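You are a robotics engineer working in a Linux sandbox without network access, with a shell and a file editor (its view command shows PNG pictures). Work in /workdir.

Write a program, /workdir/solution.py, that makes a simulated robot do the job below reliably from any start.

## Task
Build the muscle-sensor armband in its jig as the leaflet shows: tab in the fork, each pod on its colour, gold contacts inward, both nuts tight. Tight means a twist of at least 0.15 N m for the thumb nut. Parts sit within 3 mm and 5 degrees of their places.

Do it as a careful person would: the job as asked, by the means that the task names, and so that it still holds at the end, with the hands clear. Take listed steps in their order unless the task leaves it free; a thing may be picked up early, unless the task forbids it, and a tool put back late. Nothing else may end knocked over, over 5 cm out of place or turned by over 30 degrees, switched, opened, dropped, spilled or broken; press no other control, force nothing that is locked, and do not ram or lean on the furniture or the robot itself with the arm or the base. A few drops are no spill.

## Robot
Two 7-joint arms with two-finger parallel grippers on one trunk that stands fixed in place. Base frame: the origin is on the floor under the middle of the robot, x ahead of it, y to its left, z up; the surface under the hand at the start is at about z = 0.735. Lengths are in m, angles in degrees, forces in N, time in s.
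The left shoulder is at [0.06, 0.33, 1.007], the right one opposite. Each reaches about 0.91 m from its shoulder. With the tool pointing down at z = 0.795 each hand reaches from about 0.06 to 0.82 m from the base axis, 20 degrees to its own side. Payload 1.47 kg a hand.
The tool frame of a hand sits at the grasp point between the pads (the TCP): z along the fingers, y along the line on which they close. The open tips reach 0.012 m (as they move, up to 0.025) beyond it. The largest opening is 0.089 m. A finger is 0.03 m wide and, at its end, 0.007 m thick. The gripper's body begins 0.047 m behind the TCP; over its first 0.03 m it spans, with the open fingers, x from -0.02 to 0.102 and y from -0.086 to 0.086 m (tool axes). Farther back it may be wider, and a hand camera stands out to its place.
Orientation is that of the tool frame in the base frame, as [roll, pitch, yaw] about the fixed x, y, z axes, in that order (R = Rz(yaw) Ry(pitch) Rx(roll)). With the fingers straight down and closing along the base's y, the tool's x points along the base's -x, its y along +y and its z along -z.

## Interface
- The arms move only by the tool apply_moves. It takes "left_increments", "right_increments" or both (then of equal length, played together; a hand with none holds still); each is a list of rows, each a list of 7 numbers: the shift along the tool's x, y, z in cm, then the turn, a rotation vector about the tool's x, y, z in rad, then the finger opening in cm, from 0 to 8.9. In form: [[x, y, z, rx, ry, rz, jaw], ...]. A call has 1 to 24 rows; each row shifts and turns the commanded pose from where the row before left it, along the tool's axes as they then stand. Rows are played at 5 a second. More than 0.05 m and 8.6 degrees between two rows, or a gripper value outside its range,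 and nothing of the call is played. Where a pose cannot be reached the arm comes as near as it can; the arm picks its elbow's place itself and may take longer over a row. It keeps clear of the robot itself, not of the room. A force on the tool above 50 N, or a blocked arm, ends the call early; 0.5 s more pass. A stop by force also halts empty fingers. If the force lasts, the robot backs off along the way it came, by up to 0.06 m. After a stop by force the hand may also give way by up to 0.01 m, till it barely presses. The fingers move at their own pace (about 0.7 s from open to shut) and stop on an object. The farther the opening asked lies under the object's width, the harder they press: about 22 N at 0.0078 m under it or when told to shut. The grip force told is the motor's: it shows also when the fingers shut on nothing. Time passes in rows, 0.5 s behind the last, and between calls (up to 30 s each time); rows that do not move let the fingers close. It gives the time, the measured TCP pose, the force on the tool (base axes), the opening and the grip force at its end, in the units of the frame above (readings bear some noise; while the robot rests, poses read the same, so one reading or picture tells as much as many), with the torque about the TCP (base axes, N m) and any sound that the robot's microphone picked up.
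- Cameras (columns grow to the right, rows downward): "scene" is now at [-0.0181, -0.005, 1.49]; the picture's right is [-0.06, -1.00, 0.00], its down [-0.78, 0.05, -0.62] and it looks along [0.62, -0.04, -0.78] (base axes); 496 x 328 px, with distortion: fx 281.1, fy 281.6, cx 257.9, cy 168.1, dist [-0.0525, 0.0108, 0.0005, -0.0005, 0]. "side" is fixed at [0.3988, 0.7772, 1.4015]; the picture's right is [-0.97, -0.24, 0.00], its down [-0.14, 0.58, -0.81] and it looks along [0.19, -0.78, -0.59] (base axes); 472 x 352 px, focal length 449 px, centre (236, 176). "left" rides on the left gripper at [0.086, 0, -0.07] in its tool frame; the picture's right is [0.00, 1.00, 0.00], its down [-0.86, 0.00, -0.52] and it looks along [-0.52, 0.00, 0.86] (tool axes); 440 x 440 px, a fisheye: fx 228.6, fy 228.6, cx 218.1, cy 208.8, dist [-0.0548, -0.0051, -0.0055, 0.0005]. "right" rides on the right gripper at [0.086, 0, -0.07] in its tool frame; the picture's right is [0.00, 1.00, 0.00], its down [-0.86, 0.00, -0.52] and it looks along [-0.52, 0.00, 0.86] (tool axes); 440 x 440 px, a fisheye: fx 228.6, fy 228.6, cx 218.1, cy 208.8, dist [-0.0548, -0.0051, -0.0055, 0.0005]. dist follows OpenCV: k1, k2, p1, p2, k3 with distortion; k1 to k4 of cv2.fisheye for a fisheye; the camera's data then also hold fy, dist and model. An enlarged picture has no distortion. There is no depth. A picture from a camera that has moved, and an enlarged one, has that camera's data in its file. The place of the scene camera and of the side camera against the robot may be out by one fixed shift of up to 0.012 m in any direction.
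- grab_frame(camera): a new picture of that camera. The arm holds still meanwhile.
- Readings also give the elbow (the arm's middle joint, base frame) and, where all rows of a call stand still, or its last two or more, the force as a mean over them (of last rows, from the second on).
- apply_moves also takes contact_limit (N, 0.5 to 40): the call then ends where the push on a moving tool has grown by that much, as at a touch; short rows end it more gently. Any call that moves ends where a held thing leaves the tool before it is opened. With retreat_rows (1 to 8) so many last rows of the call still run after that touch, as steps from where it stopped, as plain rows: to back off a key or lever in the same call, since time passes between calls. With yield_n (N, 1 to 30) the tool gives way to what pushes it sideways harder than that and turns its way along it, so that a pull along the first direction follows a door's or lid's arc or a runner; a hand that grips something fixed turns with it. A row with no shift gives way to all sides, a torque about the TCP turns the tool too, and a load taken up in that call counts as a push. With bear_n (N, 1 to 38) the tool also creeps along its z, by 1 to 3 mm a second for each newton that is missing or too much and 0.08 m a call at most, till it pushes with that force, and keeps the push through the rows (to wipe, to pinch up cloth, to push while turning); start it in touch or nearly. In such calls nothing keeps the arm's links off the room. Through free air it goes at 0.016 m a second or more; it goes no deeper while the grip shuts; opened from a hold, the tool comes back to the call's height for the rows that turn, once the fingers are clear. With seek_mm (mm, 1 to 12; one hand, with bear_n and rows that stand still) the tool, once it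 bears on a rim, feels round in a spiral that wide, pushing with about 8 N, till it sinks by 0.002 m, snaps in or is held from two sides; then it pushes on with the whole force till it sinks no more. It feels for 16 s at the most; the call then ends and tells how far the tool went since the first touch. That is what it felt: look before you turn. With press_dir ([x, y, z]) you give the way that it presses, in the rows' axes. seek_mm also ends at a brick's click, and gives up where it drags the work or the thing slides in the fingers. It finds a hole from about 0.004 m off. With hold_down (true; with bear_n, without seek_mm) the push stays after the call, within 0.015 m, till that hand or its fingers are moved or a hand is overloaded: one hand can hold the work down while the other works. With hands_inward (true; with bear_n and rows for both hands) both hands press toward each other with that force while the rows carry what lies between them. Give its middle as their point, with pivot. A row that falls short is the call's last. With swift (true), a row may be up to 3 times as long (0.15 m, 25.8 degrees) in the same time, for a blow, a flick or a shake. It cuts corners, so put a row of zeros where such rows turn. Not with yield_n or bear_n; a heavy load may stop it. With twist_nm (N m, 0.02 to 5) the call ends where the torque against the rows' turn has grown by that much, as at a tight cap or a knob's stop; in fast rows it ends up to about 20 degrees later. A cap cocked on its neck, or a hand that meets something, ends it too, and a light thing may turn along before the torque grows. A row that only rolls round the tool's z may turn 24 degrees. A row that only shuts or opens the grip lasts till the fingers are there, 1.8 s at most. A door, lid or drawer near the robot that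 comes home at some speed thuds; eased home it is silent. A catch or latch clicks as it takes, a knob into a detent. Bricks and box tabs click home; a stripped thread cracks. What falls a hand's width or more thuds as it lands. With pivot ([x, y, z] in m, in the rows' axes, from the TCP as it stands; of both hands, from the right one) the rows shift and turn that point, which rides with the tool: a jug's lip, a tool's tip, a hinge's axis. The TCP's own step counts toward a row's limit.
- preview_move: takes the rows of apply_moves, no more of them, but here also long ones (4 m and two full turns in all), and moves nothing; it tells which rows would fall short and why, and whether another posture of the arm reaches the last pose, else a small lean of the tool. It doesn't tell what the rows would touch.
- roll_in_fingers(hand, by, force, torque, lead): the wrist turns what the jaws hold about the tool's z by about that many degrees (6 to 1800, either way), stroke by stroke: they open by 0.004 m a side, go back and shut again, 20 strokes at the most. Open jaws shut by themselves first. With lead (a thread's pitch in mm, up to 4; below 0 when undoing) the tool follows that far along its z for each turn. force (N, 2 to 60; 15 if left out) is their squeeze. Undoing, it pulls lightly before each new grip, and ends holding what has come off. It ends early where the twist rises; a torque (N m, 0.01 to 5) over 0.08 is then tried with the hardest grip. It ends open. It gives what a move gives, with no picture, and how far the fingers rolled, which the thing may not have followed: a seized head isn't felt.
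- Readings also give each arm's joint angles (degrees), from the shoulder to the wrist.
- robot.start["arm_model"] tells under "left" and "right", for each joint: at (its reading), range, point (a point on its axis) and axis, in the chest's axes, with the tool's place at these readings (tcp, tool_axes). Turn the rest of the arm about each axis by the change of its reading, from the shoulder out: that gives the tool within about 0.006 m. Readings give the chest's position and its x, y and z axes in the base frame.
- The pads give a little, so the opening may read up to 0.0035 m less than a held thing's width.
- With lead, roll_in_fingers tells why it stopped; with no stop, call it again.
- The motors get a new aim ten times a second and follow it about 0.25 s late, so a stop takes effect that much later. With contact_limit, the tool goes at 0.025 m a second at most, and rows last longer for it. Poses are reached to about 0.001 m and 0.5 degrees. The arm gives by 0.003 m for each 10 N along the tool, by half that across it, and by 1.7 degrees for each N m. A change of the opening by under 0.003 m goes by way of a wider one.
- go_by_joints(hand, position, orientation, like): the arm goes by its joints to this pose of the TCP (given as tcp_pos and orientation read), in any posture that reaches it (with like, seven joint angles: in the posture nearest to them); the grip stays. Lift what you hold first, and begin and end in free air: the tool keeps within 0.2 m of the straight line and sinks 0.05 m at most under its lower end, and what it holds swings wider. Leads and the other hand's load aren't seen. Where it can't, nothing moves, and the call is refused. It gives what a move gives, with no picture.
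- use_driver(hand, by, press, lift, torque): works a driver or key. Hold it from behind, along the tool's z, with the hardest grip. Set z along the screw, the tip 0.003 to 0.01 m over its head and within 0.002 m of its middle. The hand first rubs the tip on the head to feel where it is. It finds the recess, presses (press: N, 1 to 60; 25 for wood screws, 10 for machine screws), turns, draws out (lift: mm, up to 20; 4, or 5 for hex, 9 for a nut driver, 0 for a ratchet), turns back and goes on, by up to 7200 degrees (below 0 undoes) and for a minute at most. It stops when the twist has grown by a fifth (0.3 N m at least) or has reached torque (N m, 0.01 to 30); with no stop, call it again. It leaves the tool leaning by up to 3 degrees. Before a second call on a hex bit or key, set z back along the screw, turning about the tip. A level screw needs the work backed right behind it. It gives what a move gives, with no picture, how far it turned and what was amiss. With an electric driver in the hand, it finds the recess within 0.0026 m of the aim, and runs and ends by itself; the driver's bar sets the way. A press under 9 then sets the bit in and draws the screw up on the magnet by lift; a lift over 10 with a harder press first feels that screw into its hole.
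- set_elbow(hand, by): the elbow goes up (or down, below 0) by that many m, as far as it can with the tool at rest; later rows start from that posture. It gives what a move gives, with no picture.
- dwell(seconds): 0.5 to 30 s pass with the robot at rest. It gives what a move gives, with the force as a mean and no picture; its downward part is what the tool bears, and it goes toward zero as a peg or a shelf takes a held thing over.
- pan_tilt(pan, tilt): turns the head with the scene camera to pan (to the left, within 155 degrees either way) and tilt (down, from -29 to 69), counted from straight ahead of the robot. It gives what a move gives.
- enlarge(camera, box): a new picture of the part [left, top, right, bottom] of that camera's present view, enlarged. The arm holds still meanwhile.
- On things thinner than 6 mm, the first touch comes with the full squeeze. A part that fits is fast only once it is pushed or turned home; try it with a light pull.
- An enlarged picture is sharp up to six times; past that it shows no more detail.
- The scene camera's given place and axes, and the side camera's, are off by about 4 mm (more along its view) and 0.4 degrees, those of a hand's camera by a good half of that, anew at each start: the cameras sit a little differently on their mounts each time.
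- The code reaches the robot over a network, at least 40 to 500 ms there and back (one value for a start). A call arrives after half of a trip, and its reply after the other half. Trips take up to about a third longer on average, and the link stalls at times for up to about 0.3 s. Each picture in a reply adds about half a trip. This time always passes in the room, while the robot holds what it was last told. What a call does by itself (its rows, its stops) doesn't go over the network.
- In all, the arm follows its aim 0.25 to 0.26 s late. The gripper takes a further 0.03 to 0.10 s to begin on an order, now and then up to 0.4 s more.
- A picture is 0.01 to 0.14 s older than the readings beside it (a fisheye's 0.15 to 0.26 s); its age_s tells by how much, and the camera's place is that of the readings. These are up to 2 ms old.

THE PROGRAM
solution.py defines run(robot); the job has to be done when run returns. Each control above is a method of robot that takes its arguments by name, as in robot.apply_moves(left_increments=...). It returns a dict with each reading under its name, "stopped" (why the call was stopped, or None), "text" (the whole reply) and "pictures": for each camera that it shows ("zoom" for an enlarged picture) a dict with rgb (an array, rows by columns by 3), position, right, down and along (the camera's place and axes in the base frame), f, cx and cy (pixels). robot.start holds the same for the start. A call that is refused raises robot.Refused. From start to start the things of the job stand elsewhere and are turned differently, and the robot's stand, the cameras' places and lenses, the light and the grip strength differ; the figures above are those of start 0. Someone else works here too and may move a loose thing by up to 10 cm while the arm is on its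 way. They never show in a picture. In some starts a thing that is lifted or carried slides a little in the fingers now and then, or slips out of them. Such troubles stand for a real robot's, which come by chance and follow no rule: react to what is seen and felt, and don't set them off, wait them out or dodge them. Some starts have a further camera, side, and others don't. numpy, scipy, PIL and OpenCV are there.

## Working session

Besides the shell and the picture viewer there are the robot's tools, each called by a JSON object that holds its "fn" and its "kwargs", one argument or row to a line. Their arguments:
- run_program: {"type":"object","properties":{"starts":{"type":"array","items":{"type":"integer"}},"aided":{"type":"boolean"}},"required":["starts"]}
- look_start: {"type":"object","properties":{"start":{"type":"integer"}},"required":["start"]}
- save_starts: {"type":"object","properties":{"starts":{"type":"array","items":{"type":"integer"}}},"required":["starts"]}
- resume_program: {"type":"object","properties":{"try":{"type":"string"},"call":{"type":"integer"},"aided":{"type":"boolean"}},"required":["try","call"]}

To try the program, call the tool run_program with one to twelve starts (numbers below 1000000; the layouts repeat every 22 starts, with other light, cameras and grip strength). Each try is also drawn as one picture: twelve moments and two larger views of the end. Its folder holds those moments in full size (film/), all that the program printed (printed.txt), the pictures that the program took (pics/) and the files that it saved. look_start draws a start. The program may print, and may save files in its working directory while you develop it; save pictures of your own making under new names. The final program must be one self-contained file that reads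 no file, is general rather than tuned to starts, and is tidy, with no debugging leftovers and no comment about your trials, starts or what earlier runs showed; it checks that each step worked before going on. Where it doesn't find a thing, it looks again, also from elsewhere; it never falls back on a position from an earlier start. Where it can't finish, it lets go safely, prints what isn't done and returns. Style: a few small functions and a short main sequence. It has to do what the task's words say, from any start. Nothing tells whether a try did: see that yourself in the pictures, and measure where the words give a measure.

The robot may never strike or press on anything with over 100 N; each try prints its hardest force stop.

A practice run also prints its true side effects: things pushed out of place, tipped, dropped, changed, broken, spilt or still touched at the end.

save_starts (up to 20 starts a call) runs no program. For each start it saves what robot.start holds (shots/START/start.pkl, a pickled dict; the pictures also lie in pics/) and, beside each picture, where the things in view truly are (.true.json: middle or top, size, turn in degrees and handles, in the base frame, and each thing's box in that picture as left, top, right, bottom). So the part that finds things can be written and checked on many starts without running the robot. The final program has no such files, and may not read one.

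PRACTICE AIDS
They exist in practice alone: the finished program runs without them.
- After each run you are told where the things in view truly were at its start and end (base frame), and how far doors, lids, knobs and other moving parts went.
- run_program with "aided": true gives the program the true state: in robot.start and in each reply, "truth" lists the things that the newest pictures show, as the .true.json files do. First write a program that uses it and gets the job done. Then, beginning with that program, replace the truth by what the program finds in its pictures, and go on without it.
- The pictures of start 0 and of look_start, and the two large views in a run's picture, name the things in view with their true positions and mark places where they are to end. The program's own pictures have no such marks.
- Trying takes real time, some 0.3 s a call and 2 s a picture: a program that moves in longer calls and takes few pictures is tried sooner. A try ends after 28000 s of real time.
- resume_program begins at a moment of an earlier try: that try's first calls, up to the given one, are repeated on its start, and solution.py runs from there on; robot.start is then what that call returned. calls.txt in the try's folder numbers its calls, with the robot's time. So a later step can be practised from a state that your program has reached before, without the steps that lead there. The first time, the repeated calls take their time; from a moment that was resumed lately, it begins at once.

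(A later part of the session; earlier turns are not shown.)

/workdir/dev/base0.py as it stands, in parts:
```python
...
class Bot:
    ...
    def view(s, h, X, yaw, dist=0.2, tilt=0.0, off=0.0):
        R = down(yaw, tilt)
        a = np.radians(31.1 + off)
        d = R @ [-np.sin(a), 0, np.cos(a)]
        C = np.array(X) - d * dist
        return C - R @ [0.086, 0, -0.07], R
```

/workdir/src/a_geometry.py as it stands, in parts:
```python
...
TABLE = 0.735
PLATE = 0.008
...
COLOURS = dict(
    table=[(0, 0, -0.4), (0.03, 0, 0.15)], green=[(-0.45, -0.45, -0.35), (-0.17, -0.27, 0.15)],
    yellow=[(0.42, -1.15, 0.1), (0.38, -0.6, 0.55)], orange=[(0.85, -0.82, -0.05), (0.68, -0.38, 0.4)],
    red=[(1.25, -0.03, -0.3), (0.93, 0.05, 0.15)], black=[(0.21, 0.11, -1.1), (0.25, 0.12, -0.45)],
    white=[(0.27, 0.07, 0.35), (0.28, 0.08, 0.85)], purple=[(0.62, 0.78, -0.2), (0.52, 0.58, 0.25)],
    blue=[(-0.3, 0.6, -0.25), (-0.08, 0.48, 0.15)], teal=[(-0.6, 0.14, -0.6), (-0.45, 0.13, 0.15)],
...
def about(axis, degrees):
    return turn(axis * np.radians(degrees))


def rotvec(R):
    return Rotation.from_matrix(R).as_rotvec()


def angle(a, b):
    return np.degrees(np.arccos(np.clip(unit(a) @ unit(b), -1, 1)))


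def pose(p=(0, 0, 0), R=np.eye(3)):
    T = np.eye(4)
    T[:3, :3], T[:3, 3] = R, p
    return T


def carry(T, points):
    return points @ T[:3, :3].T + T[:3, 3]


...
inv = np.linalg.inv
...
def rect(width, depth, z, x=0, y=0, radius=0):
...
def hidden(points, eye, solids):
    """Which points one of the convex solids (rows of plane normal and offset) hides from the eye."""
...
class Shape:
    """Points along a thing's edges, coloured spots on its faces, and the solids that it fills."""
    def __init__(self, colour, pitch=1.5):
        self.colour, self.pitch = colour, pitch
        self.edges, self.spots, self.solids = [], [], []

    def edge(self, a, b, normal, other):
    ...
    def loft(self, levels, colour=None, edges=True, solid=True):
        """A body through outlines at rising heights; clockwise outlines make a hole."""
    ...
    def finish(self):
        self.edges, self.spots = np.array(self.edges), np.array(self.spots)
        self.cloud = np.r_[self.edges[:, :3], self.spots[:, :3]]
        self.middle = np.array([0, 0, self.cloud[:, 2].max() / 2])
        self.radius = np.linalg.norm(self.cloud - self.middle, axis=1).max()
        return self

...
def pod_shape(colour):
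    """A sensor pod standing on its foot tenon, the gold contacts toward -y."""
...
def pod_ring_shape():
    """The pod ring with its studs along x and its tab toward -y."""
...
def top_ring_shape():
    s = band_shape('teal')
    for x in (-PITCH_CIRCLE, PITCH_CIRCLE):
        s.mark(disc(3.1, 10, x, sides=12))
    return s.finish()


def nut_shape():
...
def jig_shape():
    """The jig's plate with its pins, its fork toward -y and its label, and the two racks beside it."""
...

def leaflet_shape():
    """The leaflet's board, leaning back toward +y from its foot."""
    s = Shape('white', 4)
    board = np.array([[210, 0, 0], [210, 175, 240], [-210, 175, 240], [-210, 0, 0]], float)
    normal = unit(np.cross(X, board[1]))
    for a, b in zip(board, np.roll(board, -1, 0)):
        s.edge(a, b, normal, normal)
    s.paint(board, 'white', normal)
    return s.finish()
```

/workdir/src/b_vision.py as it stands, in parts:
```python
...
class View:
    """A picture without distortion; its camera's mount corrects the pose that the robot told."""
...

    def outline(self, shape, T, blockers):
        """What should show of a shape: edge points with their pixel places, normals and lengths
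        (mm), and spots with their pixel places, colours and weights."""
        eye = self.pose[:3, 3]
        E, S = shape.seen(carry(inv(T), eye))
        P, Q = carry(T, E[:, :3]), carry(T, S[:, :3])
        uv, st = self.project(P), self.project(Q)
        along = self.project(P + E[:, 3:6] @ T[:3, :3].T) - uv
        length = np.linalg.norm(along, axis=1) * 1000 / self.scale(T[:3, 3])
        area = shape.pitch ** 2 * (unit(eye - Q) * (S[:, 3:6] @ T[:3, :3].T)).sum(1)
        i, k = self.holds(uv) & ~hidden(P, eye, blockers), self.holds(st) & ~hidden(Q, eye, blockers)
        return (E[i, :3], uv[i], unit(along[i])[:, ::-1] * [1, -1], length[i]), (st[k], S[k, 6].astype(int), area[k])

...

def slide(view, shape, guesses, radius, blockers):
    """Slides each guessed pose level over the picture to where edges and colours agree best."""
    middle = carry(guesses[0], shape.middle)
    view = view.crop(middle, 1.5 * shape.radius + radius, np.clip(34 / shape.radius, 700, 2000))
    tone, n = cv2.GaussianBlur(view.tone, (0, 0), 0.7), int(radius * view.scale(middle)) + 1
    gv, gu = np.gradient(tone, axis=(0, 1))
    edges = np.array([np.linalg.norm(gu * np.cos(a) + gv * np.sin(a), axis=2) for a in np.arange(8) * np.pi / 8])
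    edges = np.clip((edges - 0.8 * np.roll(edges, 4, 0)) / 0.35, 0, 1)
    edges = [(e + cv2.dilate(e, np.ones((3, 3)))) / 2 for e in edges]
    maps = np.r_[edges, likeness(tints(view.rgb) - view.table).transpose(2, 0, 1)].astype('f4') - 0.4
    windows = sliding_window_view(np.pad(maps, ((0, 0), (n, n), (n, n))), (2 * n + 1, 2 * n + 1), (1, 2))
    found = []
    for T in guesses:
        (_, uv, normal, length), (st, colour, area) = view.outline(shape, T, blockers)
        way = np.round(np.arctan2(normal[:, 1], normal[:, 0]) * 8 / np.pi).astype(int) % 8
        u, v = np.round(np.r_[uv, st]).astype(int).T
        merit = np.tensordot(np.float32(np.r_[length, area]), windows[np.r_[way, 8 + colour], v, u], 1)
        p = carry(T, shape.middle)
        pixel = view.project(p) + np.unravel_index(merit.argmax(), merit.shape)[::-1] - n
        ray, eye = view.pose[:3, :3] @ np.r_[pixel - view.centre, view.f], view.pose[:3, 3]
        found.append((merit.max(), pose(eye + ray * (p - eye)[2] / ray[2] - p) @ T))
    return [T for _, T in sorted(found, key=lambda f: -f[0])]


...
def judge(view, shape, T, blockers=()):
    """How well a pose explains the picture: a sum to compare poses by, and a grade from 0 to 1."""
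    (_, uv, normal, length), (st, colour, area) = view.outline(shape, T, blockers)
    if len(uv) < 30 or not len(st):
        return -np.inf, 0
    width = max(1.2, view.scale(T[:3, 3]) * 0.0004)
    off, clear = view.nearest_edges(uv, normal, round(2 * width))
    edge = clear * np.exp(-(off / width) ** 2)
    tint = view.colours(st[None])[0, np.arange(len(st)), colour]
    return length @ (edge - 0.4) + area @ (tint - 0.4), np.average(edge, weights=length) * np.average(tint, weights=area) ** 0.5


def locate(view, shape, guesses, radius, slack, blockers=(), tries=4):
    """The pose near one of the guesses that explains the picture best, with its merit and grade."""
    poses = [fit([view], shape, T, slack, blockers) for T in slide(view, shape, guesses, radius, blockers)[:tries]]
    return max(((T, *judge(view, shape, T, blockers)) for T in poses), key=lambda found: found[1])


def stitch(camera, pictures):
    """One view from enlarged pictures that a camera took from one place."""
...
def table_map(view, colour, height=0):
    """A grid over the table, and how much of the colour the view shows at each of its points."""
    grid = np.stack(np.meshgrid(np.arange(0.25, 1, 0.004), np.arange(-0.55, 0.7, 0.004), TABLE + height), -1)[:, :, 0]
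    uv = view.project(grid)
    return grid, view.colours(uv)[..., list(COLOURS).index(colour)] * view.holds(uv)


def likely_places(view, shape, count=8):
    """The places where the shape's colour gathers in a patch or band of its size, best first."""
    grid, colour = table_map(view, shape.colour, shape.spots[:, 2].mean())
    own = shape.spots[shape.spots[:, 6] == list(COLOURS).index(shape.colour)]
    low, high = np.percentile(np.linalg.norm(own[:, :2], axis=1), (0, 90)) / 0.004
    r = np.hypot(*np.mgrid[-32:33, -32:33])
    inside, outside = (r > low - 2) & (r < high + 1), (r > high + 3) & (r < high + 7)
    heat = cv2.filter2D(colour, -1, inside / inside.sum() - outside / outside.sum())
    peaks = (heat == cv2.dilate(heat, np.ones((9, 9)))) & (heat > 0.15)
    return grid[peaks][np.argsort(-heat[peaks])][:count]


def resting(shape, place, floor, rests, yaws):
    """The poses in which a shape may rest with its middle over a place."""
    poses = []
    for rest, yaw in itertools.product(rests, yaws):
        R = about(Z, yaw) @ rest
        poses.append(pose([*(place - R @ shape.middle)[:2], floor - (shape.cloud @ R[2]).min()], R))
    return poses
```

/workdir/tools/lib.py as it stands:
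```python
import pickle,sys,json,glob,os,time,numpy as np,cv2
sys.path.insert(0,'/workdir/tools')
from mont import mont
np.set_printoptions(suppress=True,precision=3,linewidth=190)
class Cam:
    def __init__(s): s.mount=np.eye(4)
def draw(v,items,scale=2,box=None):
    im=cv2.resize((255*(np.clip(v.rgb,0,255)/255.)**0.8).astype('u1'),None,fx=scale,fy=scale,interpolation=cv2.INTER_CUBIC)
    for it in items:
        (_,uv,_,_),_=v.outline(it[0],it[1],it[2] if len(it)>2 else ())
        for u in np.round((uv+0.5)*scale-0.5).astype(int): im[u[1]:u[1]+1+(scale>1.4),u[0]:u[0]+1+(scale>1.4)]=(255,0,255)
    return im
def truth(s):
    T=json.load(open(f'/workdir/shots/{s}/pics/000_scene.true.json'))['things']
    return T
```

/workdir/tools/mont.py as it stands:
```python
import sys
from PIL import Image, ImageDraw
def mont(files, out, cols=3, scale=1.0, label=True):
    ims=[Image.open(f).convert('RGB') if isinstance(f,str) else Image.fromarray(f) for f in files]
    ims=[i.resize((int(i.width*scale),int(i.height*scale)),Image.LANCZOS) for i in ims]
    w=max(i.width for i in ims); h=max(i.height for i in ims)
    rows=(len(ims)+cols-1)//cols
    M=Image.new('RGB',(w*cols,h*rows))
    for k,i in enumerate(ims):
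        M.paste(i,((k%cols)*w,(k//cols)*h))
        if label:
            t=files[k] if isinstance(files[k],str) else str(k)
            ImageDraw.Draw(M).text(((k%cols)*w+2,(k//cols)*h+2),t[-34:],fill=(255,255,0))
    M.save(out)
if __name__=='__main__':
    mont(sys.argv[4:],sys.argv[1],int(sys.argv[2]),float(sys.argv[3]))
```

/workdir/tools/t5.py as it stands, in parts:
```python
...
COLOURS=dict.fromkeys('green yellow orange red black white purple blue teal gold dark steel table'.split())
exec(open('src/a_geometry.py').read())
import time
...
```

View /workdir/v/a.png

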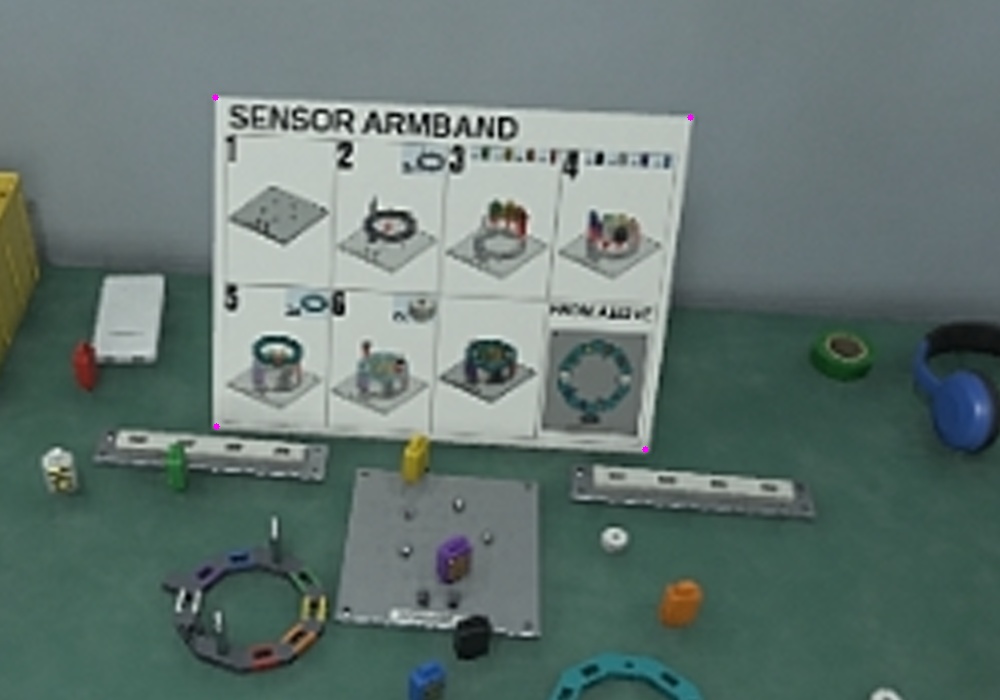

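```bash
cd /workdir && python - <<'E'
s=open('src/a_geometry.py').read()
a=s.index('def leaflet_shape')
s=s[:a]+'''def leaflet_shape():
    """The leaflet's board, leaning back toward +y from its foot."""
    s = Shape('white', 4)
    s.loft([rect(418, 4, 0, y=2), rect(418, 4, 265, y=145)], 'white')
    return s.finish()
'''
s=s.replace("""        self.edges, self.spots, self.solids = [], [], []
""","""        self.edges, self.spots, self.solids, self.sights = [], [], [], {}
""")
open('src/a_geometry.py','w').write(s.replace(", self.sights = [], [], [], {}"," = [], [], []"))
s=open('src/b_vision.py').read()
s=s.replace("def outline(self, shape, T, blockers):","def outline(self, shape, T, blockers=()):")
s=s.replace("def slide(view, shape, guesses, radius, blockers):","def slide(view, shape, guesses, radius):").replace("= view.outline(shape, T, blockers)\n        way","= view.outline(shape, T)\n        way").replace("slide(view, shape, guesses, radius, blockers)","slide(view, shape, guesses, radius)")
s=s.replace("""    if len(uv) < 30 or not len(st):
        return -np.inf, 0
""","""    if len(uv) <= len(view.outline(shape, T)[0][1]) / 3 or not len(st):
        return -np.inf, 0
""")
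a=s.index('def likely_places'); b=s.index('def resting')
s=s[:a]+'''def likely_places(view, shape):
    """The places where the shape's colour gathers in a patch or band of its size, best first."""
    grid, colour = table_map(view, shape.colour, shape.spots[:, 2].mean())
    own = shape.spots[shape.spots[:, 6] == list(COLOURS).index(shape.colour)]
    low, high = np.percentile(np.linalg.norm(own[:, :2], axis=1), (0, 90)) / 0.004
    r = np.hypot(*np.mgrid[-32:33, -32:33])
    inside, outside = (r > low - 2) & (r < high), (r > high + 2) & (r < high + 6)
    heat = cv2.filter2D(colour, -1, inside / inside.sum() - 0.8 * outside / outside.sum())
    for _ in range(40):
        if heat.max() < 0.22:
            return
        place = grid.reshape(-1, 3)[heat.argmax()]
        heat[np.abs(grid - place).max(2) < 0.035] = 0
        yield place


'''+s[b:]
open('src/b_vision.py','w').write(s)
E
cat > tools/t7.py <<'E'
exec(open('tools/lib.py').read())
for f in ('a_geometry','b_vision'): exec(open(f'src/{f}.py').read())
names='red orange yellow green blue purple white black'.split()
S={c:pod_shape(c) for c in names}; S.update(ring=pod_ring_shape(),top=top_ring_shape(),nut=nut_shape(),jig=jig_shape(),leaf=leaflet_shape())
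I=[np.eye(3)]; POD=I+[about(X,90)@about(Z,a) for a in (0,90,180,270)]
def solids(sh,T): return [np.c_[p[:,:3]@T[:3,:3].T,p[:,3]+p[:,:3]@T[:3,:3].T@T[:3,3]] for p in sh.solids]
ims=[]
for s in map(int,sys.argv[1:]):
    d=pickle.load(open(f'runs/006_start{s}/tiles.pkl','rb')); v=stitch(Cam(),d['tiles']); T=truth(s); items=[]
    t0=time.time()
    p=next(likely_places(v,S['jig']))
    Js,m,g=locate(v,S['jig'],[pose([*p[:2],TABLE+h],about(Z,a)) for h in (-0.016,0,0.016) for a in range(-100,-79,2)],0.06,(0.02,0.02,0.4,5),tries=2)
    eye=v.pose[:3,3]; J=pose(eye+(Js[:3,3]-eye)*(TABLE-eye[2])/(Js[2,3]-eye[2]),about(Z,np.degrees(np.arctan2(Js[1,0],Js[0,0]))))
    v.camera.mount=inv(v.told)@J@inv(Js)@v.pose
    print(s,'jig',Js[:3,3],J[:3,3],round(g,2),v.camera.mount[:3,3]*1000,np.degrees(rotvec(v.camera.mount[:3,:3])),round(time.time()-t0,1))
    items.append((S['jig'],J))
    p=d['scene']; K=np.array([[p['f'],0,p['cx']],[0,p['fy'],p['cy']],[0,0,1]]); K2=np.array([[600,0,350],[0,600,400],[0,0,1]])
    w=View(v.camera,v.told,600,(350,400),cv2.remap(p['rgb'],*cv2.initUndistortRectifyMap(K,p['dist'],None,K2,(700,600),cv2.CV_32FC1),cv2.INTER_CUBIC))
    L,m,g=locate(w,S['leaf'],[J@pose([0,0.16,0],about(Z,a)) for a in range(-10,11,2)],0.08,(0.02,1e-4,3,5),tries=2); items.append((S['leaf'],L)); print('   leaf',(inv(J)@L)[:3,3],np.degrees(rotvec((inv(J)@L)[:3,:3])),round(g,2),round(time.time()-t0,1))
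    B=solids(S['jig'],J)+solids(S['leaf'],L)
    for c in ['ring','top']+names+['nut']:
        t0=time.time(); r=[]
        for p in likely_places(v,S[c]):
            if hidden(p[None],eye,B)[0]: continue
            q=carry(inv(J),p); floor=TABLE+PLATE*(abs(q[0])<0.085 and abs(q[1]+0.01)<0.09)
            g=resting(S[c],p,floor,POD if c in names else I,{'nut':[0],'top':range(0,180,6),'ring':range(0,360,6)}.get(c,range(0,360,20)))
            r.append(locate(v,S[c],g,0.022,(0.02,1e-4,0.01,10),B))
            if c in('ring','top') and r[-1][2]>0.7: break
        o=np.argsort([-x[2] for x in r])
        for k in o[:1+(c=='nut')]: items.append((S[c],r[k][0]))
        P=r[o[0]][0]; mid=carry(P,S[c].middle); tr=min(T,key=lambda t:np.linalg.norm(mid[:2]-t['centre'][:2]))
        other=[k for k in o if np.linalg.norm(r[k][0][:2,3]-P[:2,3])>0.03]
        print('  ',c,tr['name'],((mid-tr['centre'])*1000).round(),'yaw',round((np.degrees(np.arctan2(P[1,0],P[0,0]))-tr['yaw']+(180 if c in names else 0)+180)%360-180),'tilt',round(angle(P[:3,2],Z)),tr['tilt'],'rank',o[0],len(r),'grade %.2f'%r[o[0]][2],['%.2f'%r[k][2] for k in other[:3]],round(time.time()-t0,1))
    cv2.imwrite(f'v/s{s}.png',draw(v,items,1.5)[...,::-1])
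E
export OMP_NUM_THREADS=1 OPENBLAS_NUM_THREADS=1; (python tools/t7.py 0 1 2 3 4 5 > v/o1.txt 2>&1 &  python tools/t7.py 6 7 8 9 10 > v/o2.txt 2>&1; wait); cat v/o1.txt v/o2.txt
```

```text
Still running in the background as job /tmp/bash_jobs.1000/558180cba6da (pid 1879).
```

```bash
cd /workdir && sleep 20; cat v/o1.txt v/o2.txt; ps aux | grep t7 | head
```

```text
agent     2006  0.0  0.0   4320  2608 ?        S    18:38   0:00 grep t7
```

```bash
cd /workdir && sleep 240; cat v/o1.txt v/o2.txt; ps aux | grep t7 | head -3
```

```text
0 jig [ 0.653 -0.003  0.739] [ 0.657 -0.003  0.735] 0.78 [-2.078  3.368  6.055] [ 0.183  0.147 -0.128] 4.0
   leaf [-0.027  0.137  0.   ] [-2.365 -1.014 -0.725] 0.69 5.2
   ring pod ring [  0. -11.  -0.] yaw 0 tilt 0 0 rank 12 13 grade 0.82 ['0.18', '0.17', '0.16'] 33.8
   top top ring [ 3. -4. -0.] yaw 0 tilt 0 0 rank 0 1 grade 0.98 [] 0.9
   red sensor pod [ 2. -5. -0.] yaw 1 tilt 0 0 rank 2 3 grade 0.90 ['0.21'] 4.3
   orange sensor pod [ 1. -4. -0.] yaw 0 tilt 0 0 rank 0 2 grade 0.86 ['0.21'] 2.4
   yellow sensor pod [10. -4. -8.] yaw 0 tilt 0 0 rank 1 15 grade 0.85 ['0.54', '0.54', '0.50'] 17.1
   green sensor pod [ 2. -4.  0.] yaw 2 tilt 0 0 rank 1 7 grade 0.64 ['0.44', '0.43', '0.43'] 7.7
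   blue sensor pod [ 3. -2. -0.] yaw 0 tilt 0 0 rank 1 8 grade 0.70 ['0.41', '0.36', '0.36'] 8.0
   purple sensor pod [ 4. -3. -0.] yaw 1 tilt 0 0 rank 0 3 grade 0.69 ['0.10'] 3.1
   white sensor pod [ 2. -3. -0.] yaw 1 tilt 0 0 rank 3 31 grade 0.74 ['0.71', '0.70', '0.68'] 31.7
   black sensor pod [ 1. -4. -0.] yaw 1 tilt 0 0 rank 1 36 grade 0.81 ['0.60', '0.59', '0.59'] 35.4
   nut thumb nut [ 2. -4. -0.] yaw -27 tilt 0 0 rank 3 29 grade 0.89 ['0.88', '0.66', '0.65'] 2.9
1 jig [0.709 0.106 0.75 ] [0.724 0.108 0.735] 0.76 [ -2.635 -10.841  20.48 ] [-0.521  0.128 -0.112] 3.7
   leaf [0.042 0.166 0.   ] [-1.279  2.205  8.652] 0.61 4.7
   ring pod ring [13. 11. -0.] yaw 0 tilt 0 0 rank 3 4 grade 0.84 ['0.14', '0.13', '0.13'] 8.9
   top top ring [20.  7. -0.] yaw 0 tilt 0 0 rank 0 1 grade 0.98 [] 0.9
   red sensor pod [19.  8. -0.] yaw -1 tilt 0 0 rank 0 2 grade 0.82 ['0.18'] 2.0
   orange sensor pod [20.  7. -0.] yaw -1 tilt 0 0 rank 0 2 grade 0.76 ['0.19'] 2.1
   yellow sensor pod [20.  6. -0.] yaw 1 tilt 0 0 rank 3 14 grade 0.75 ['0.52', '0.50', '0.44'] 12.5
   green sensor pod [9. 7. 8.] yaw 3 tilt 0 0 rank 3 4 grade 0.75 ['0.42', '0.17'] 3.7
   blue sensor pod [20.  7. -0.] yaw 1 tilt 0 0 rank 0 8 grade 0.66 ['0.43', '0.39', '0.38'] 6.7
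   purple sensor pod [19.  8. -0.] yaw -1 tilt 0 0 rank 0 2 grade 0.86 ['0.21'] 1.8
   white sensor pod [  89. -105.  -14.] yaw -81 tilt 90 0 rank 19 35 grade 0.67 ['0.67', '0.66', '0.66'] 33.3
   black sensor pod [20.  7. -0.] yaw 1 tilt 0 0 rank 3 38 grade 0.66 ['0.58', '0.58', '0.49'] 36.3
   nut thumb nut [20.  8. -0.] yaw 177 tilt 0 0 rank 1 30 grade 0.91 ['0.88', '0.70', '0.67'] 2.3
2 jig [0.642 0.206 0.753] [0.657 0.21  0.735] 0.76 [-3.252 -3.141 23.692] [-0.145  0.013 -0.011] 3.3
   leaf [-0.024  0.165  0.001] [-2.472  4.35   7.012] 0.68 4.3
   ring pod ring [ 7. 16. -0.] yaw 0 tilt 0 0 rank 3 4 grade 0.81 ['0.16', '0.13', '0.11'] 8.6
   top top ring [ 4.  9. -0.] yaw -179 tilt 0 0 rank 0 1 grade 0.93 [] 0.8
   red sensor pod [ 3. 11. -0.] yaw 0 tilt 0 0 rank 0 3 grade 0.71 ['0.03'] 3.0
   orange sensor pod [ 4. 10. -0.] yaw 1 tilt 0 0 rank 0 3 grade 0.80 ['0.53', '0.21'] 3.2
   yellow sensor pod [ 5. 12. -0.] yaw -178 tilt 0 0 rank 2 9 grade 0.77 ['0.47', '0.46', '0.43'] 8.9
   green sensor pod [ 4.  9. -0.] yaw 1 tilt 0 0 rank 0 5 grade 0.68 ['0.40', '0.36', '0.36'] 4.7
   blue sensor pod [ 4.  8. -0.] yaw 0 tilt 0 0 rank 2 11 grade 0.69 ['0.40', '0.40', '0.40'] 10.4
   purple sensor pod [ 1. 12. -0.] yaw 0 tilt 0 0 rank 0 3 grade 0.69 ['0.14'] 3.2
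   white sensor pod [-80.  73. -14.] yaw -89 tilt 90 0 rank 22 32 grade 0.71 ['0.70', '0.69', '0.66'] 31.4
   black sensor pod [ 2. 11. -0.] yaw -2 tilt 0 0 rank 2 38 grade 0.84 ['0.57', '0.54', '0.52'] 38.9
   nut thumb nut [ 5. 10. -0.] yaw -131 tilt 0 0 rank 0 27 grade 0.90 ['0.89', '0.70', '0.52'] 2.9
3 jig [0.65  0.103 0.746] [0.66  0.105 0.735] 0.81 [ 1.92   0.709 14.596] [ 0.053 -0.132  0.114] 3.7
   leaf [0.    0.164 0.   ] [1.421 0.46  0.394] 0.73 4.8
   ring pod ring [ 5. 12. -0.] yaw 0 tilt 0 0 rank 5 6 grade 0.83 ['0.17', '0.13', '0.13'] 13.7
   top top ring [ 6.  4. -0.] yaw -180 tilt 0 0 rank 0 1 grade 0.94 [] 0.9
   red sensor pod [ 5.  4. -0.] yaw 1 tilt 0 0 rank 0 3 grade 0.65 ['0.10'] 3.1
   orange sensor pod [ 5.  4. -0.] yaw 1 tilt 0 0 rank 0 3 grade 0.72 ['0.48', '0.20'] 3.2
   yellow sensor pod [ 5.  3. -0.] yaw -2 tilt 0 0 rank 7 15 grade 0.58 ['0.48', '0.48', '0.47'] 15.1
   green sensor pod [ 4.  5. -0.] yaw 0 tilt 0 0 rank 6 7 grade 0.76 ['0.44', '0.39', '0.37'] 7.1
   blue sensor pod [ 5.  4. -0.] yaw -1 tilt 0 0 rank 0 12 grade 0.81 ['0.38', '0.38', '0.37'] 11.7
   purple sensor pod [ 6.  4. -0.] yaw 2 tilt 0 0 rank 0 2 grade 0.76 ['0.16'] 2.1
   white thumb nut [137.  -9.   6.] yaw -79 tilt 90 0 rank 21 32 grade 0.71 ['0.69', '0.68', '0.66'] 28.5
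   black sensor pod [ 4.  4. -0.] yaw 0 tilt 0 0 rank 1 38 grade 0.73 ['0.50', '0.48', '0.47'] 33.9
   nut thumb nut [ 6.  4. -0.] yaw 53 tilt 0 0 rank 1 27 grade 0.92 ['0.88', '0.68', '0.65'] 2.8
4 jig [0.656 0.095 0.741] [0.661 0.096 0.735] 0.8 [ 0.351 -4.432  8.648] [-0.243 -0.028  0.024] 3.9
   leaf [0.029 0.157 0.   ] [ 2.784  0.094 -0.953] 0.68 5.0
   ring pod ring [15. -1. -0.] yaw -1 tilt 0 0 rank 4 5 grade 0.84 ['0.18', '0.12', '0.12'] 11.5
   top top ring [ 6. -4. -0.] yaw 180 tilt 0 0 rank 0 1 grade 0.96 [] 0.9
   red sensor pod [ 5. -4. -0.] yaw -5 tilt 0 0 rank 0 2 grade 0.80 ['0.03'] 2.0
   orange sensor pod [ 4. -4. -0.] yaw 1 tilt 0 0 rank 0 2 grade 0.87 ['0.17'] 2.1
   yellow sensor pod [ 6. -3. -0.] yaw -1 tilt 0 0 rank 0 15 grade 0.81 ['0.50', '0.48', '0.48'] 15.6
   green sensor pod [ 9. -3. -0.] yaw 0 tilt 0 0 rank 1 7 grade 0.73 ['0.42', '0.42', '0.41'] 8.1
   blue sensor pod [ 5. -3. -0.] yaw 1 tilt 0 0 rank 2 9 grade 0.67 ['0.39', '0.38', '0.38'] 9.4
   purple sensor pod [ 7. -3. -0.] yaw -1 tilt 0 0 rank 0 2 grade 0.83 ['0.23'] 2.2
   white thumb nut [-71.  90.   6.] yaw -11 tilt 90 0 rank 21 33 grade 0.69 ['0.68', '0.68', '0.67'] 35.1
   black sensor pod [ 3. -4. -0.] yaw 0 tilt 0 0 rank 5 35 grade 0.65 ['0.55', '0.54', '0.53'] 34.2
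   nut thumb nut [ 6. -3. -0.] yaw -140 tilt 0 0 rank 2 27 grade 0.90 ['0.87', '0.71', '0.69'] 2.7
5 jig [0.652 0.102 0.747] [0.663 0.103 0.735] 0.8 [-2.425 -3.861 16.558] [-0.2    0.118 -0.103] 3.8
   leaf [0.017 0.152 0.   ] [-0.287  3.349  1.265] 0.68 4.9
   ring pod ring [ 1.  5. -0.] yaw -1 tilt 0 0 rank 4 5 grade 0.83 ['0.18', '0.12', '0.12'] 11.6
   top top ring [7. 3. 0.] yaw 179 tilt 0 0 rank 0 1 grade 0.96 [] 0.9
   red sensor pod [ 9.  5. -0.] yaw 1 tilt 0 0 rank 0 3 grade 0.70 ['0.16'] 3.2
   orange sensor pod [ 7.  4. -0.] yaw 1 tilt 0 0 rank 0 2 grade 0.70 ['0.23'] 2.1
   yellow sensor pod [ 7.  4. -0.] yaw 0 tilt 0 0 rank 0 17 grade 0.80 ['0.50', '0.50', '0.49'] 18.1
   green sensor pod [10.  3. -0.] yaw 1 tilt 0 0 rank 2 7 grade 0.72 ['0.43', '0.40', '0.38'] 7.3
   blue sensor pod [ 9.  3. -0.] yaw 0 tilt 0 0 rank 1 11 grade 0.70 ['0.38', '0.38', '0.38'] 11.3
   purple sensor pod [ 8.  3. -0.] yaw 2 tilt 0 0 rank 0 2 grade 0.56 ['0.04'] 2.3
   white thumb nut [ 77. -15.   6.] yaw 112 tilt 90 0 rank 22 31 grade 0.69 ['0.69', '0.64', '0.59'] 27.5
   black sensor pod [ 8.  2. -0.] yaw 179 tilt 90 90 rank 3 37 grade 0.73 ['0.62', '0.54', '0.51'] 33.2
   nut thumb nut [ 8.  3. -0.] yaw -76 tilt 0 0 rank 0 25 grade 0.90 ['0.89', '0.71', '0.71'] 2.3
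6 jig [0.664 0.092 0.752] [0.679 0.094 0.735] 0.77 [ -3.601 -13.095  22.391] [-0.704  0.192 -0.17 ] 4.0
   leaf [0.015 0.159 0.   ] [1.576 1.222 3.823] 0.61 5.1
   ring pod ring [ 20. -11.  -0.] yaw 0 tilt 0 0 rank 3 4 grade 0.84 ['0.14', '0.13', '0.10'] 11.2
   top top ring [23. -6. -0.] yaw 180 tilt 0 0 rank 0 1 grade 0.97 [] 1.2
   red sensor pod [24. -6. -0.] yaw 3 tilt 0 0 rank 0 2 grade 0.81 ['0.11'] 2.8
   orange sensor pod [23. -8. -0.] yaw 179 tilt 90 90 rank 0 3 grade 0.68 ['0.28', '0.23'] 4.0
   yellow sensor pod [23. -7. -0.] yaw -2 tilt 0 0 rank 0 14 grade 0.75 ['0.50', '0.50', '0.47'] 17.5
   green sensor pod [26. -7. -0.] yaw 0 tilt 0 0 rank 2 7 grade 0.69 ['0.40', '0.39', '0.36'] 8.2
   blue sensor pod [23. -6.  0.] yaw -1 tilt 0 0 rank 1 10 grade 0.77 ['0.38', '0.37', '0.37'] 11.7
   purple sensor pod [26. -7. -0.] yaw -1 tilt 0 0 rank 1 3 grade 0.63 ['0.14'] 3.3
   white sensor pod [-37. 113.   5.] yaw -51 tilt 90 90 rank 20 32 grade 0.72 ['0.70', '0.64', '0.61'] 32.4
   black sensor pod [22. -6. -0.] yaw -3 tilt 0 0 rank 25 37 grade 0.82 ['0.60', '0.60', '0.51'] 35.7
   nut thumb nut [23. -5. -0.] yaw -65 tilt 0 0 rank 1 27 grade 0.93 ['0.91', '0.71', '0.62'] 2.3
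7 jig [0.652 0.003 0.744] [0.66  0.002 0.735] 0.78 [-1.11  -2.223 12.705] [-0.129  0.118 -0.103] 3.4
   leaf [-0.     0.169  0.   ] [ 1.517 -0.213  0.065] 0.71 4.5
   ring pod ring [11. -3. -0.] yaw 0 tilt 0 0 rank 8 9 grade 0.81 ['0.18', '0.15', '0.14'] 19.9
   top top ring [ 6.  2. -0.] yaw -180 tilt 0 0 rank 0 1 grade 0.90 [] 1.0
   red sensor pod [ 5.  1. -0.] yaw 1 tilt 0 0 rank 0 2 grade 0.86 ['0.22'] 2.3
   orange sensor pod [ 7.  2. -0.] yaw 2 tilt 0 0 rank 0 3 grade 0.84 ['0.26', '0.18'] 3.1
   yellow sensor pod [ 6.  1. -0.] yaw -1 tilt 0 0 rank 2 18 grade 0.79 ['0.55', '0.54', '0.52'] 17.0
   green sensor pod [5. 2. 0.] yaw 176 tilt 0 0 rank 4 7 grade 0.58 ['0.46', '0.46', '0.46'] 6.6
   blue sensor pod [ 13.  -1. -10.] yaw -2 tilt 0 0 rank 0 8 grade 0.63 ['0.38', '0.35', '0.34'] 8.2
   purple sensor pod [ 6.  2. -0.] yaw 2 tilt 0 0 rank 0 3 grade 0.66 ['0.20'] 3.1
   white thumb nut [ 79. -18.   6.] yaw 6 tilt 90 0 rank 22 32 grade 0.70 ['0.68', '0.68', '0.67'] 31.4
   black sensor pod [ 6.  1. -0.] yaw 2 tilt 0 0 rank 8 37 grade 0.68 ['0.58', '0.53', '0.50'] 34.2
   nut thumb nut [ 7.  3. -0.] yaw 176 tilt 0 0 rank 0 31 grade 0.91 ['0.90', '0.68', '0.64'] 2.7
8 jig [0.655 0.105 0.742] [0.661 0.106 0.735] 0.77 [-5.873 -1.143  9.232] [-0.049  0.323 -0.281] 2.9
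   leaf [0.051 0.149 0.   ] [ 2.05   0.278 -1.042] 0.64 4.0
   ring pod ring [ 8. 14. -0.] yaw 0 tilt 0 0 rank 4 5 grade 0.83 ['0.18', '0.13', '0.12'] 9.5
   top top ring [ 6.  6. -0.] yaw 179 tilt 0 0 rank 0 1 grade 0.97 [] 0.9
   red sensor pod [ 5.  6. -0.] yaw 1 tilt 0 0 rank 0 2 grade 0.83 ['0.08'] 2.0
   orange sensor pod [ 7.  6. -0.] yaw -2 tilt 0 0 rank 0 2 grade 0.59 ['0.20'] 2.1
   yellow sensor pod [ 5.  4. -0.] yaw 0 tilt 0 0 rank 0 15 grade 0.83 ['0.48', '0.47', '0.47'] 14.7
   green sensor pod [ 6.  7. -0.] yaw -2 tilt 0 0 rank 0 6 grade 0.82 ['0.43', '0.43', '0.38'] 6.0
   blue sensor pod [ 5.  6. -0.] yaw 0 tilt 0 0 rank 2 11 grade 0.67 ['0.39', '0.39', '0.37'] 11.5
   purple sensor pod [ 5.  5. -0.] yaw -1 tilt 0 0 rank 0 2 grade 0.86 ['0.18'] 2.1
   white thumb nut [ 16. 126.   6.] yaw 114 tilt 90 0 rank 18 32 grade 0.70 ['0.70', '0.68', '0.66'] 31.1
   black sensor pod [ 6.  5. -0.] yaw 3 tilt 0 0 rank 1 38 grade 0.82 ['0.58', '0.50', '0.46'] 39.2
   nut thumb nut [ 4.  5. -0.] yaw 87 tilt 0 0 rank 0 28 grade 0.87 ['0.86', '0.69', '0.62'] 3.1
9 jig [0.646 0.002 0.74 ] [0.65  0.002 0.735] 0.79 [-1.628  1.744  7.43 ] [ 0.092  0.125 -0.109] 3.9
   leaf [-0.034  0.153  0.   ] [ 0.959 -0.103  1.066] 0.69 5.0
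   ring pod ring [ 4.  3. -0.] yaw 0 tilt 0 0 rank 10 11 grade 0.83 ['0.19', '0.17', '0.15'] 25.2
   top top ring [-4.  2. -0.] yaw 180 tilt 0 0 rank 0 1 grade 0.91 [] 0.9
   red sensor pod [-3.  1. -0.] yaw 0 tilt 0 0 rank 1 3 grade 0.67 ['0.02'] 3.2
   orange sensor pod [  7.  -2. -10.] yaw 1 tilt 0 0 rank 3 5 grade 0.59 ['0.45', '0.29', '0.13'] 5.2
   yellow sensor pod [-5.  2. -0.] yaw 0 tilt 0 0 rank 0 19 grade 0.81 ['0.61', '0.53', '0.53'] 19.9
   green sensor pod [-3.  2. -0.] yaw 0 tilt 0 0 rank 1 6 grade 0.66 ['0.48', '0.48', '0.43'] 5.9
   blue sensor pod [-5.  1. -0.] yaw 1 tilt 0 0 rank 0 8 grade 0.86 ['0.36', '0.34', '0.32'] 6.9
   purple sensor pod [-4.  1. -0.] yaw 0 tilt 0 0 rank 0 2 grade 0.88 ['0.15'] 1.7
   white sensor pod [-4.  0. -0.] yaw 0 tilt 0 0 rank 2 33 grade 0.85 ['0.73', '0.72', '0.68'] 28.2
   black sensor pod [-3.  3. -0.] yaw 177 tilt 0 0 rank 6 38 grade 0.60 ['0.58', '0.58', '0.57'] 38.1
   nut thumb nut [-4.  2. -0.] yaw 142 tilt 0 0 rank 1 30 grade 0.92 ['0.91', '0.68', '0.65'] 3.7
10 jig [0.647 0.106 0.736] [0.648 0.106 0.735] 0.79 [-1.493  3.549  1.669] [ 0.204  0.083 -0.072] 3.8
   leaf [-0.007  0.121  0.   ] [-1.97  -0.528 -2.133] 0.66 5.0
   ring pod ring [ 2.  6. -0.] yaw 0 tilt 0 0 rank 4 5 grade 0.82 ['0.18', '0.10', '0.10'] 11.9
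   top top ring [-5.  5. -0.] yaw 0 tilt 0 0 rank 0 1 grade 0.94 [] 1.0
   red sensor pod [-7.  5. -0.] yaw -1 tilt 0 0 rank 0 2 grade 0.88 ['0.04'] 2.4
   orange sensor pod [-6.  5. -0.] yaw 0 tilt 0 0 rank 0 2 grade 0.85 ['0.17'] 2.2
   yellow sensor pod [-5.  6. -0.] yaw 0 tilt 0 0 rank 0 16 grade 0.68 ['0.46', '0.42', '0.40'] 16.7
   green sensor pod [-6.  5.  0.] yaw -2 tilt 0 0 rank 1 7 grade 0.78 ['0.41', '0.40', '0.36'] 8.5
   blue sensor pod [-5.  7. -0.] yaw -1 tilt 0 0 rank 1 11 grade 0.74 ['0.39', '0.36', '0.36'] 11.3
   purple sensor pod [-5.  6. -0.] yaw -1 tilt 0 0 rank 0 2 grade 0.75 ['0.27'] 2.1
   white thumb nut [-49.  -9.   6.] yaw 118 tilt 90 0 rank 4 30 grade 0.72 ['0.71', '0.70', '0.67'] 29.2
   black sensor pod [  8.  10. -14.] yaw -78 tilt 90 0 rank 12 38 grade 0.65 ['0.55', '0.52', '0.52'] 39.3
   nut thumb nut [-5.  5. -0.] yaw 160 tilt 0 0 rank 0 32 grade 0.88 ['0.88', '0.81', '0.57'] 3.8
agent     2028  0.0  0.0   4320  2612 ?        S    18:43   0:00 grep t7
```

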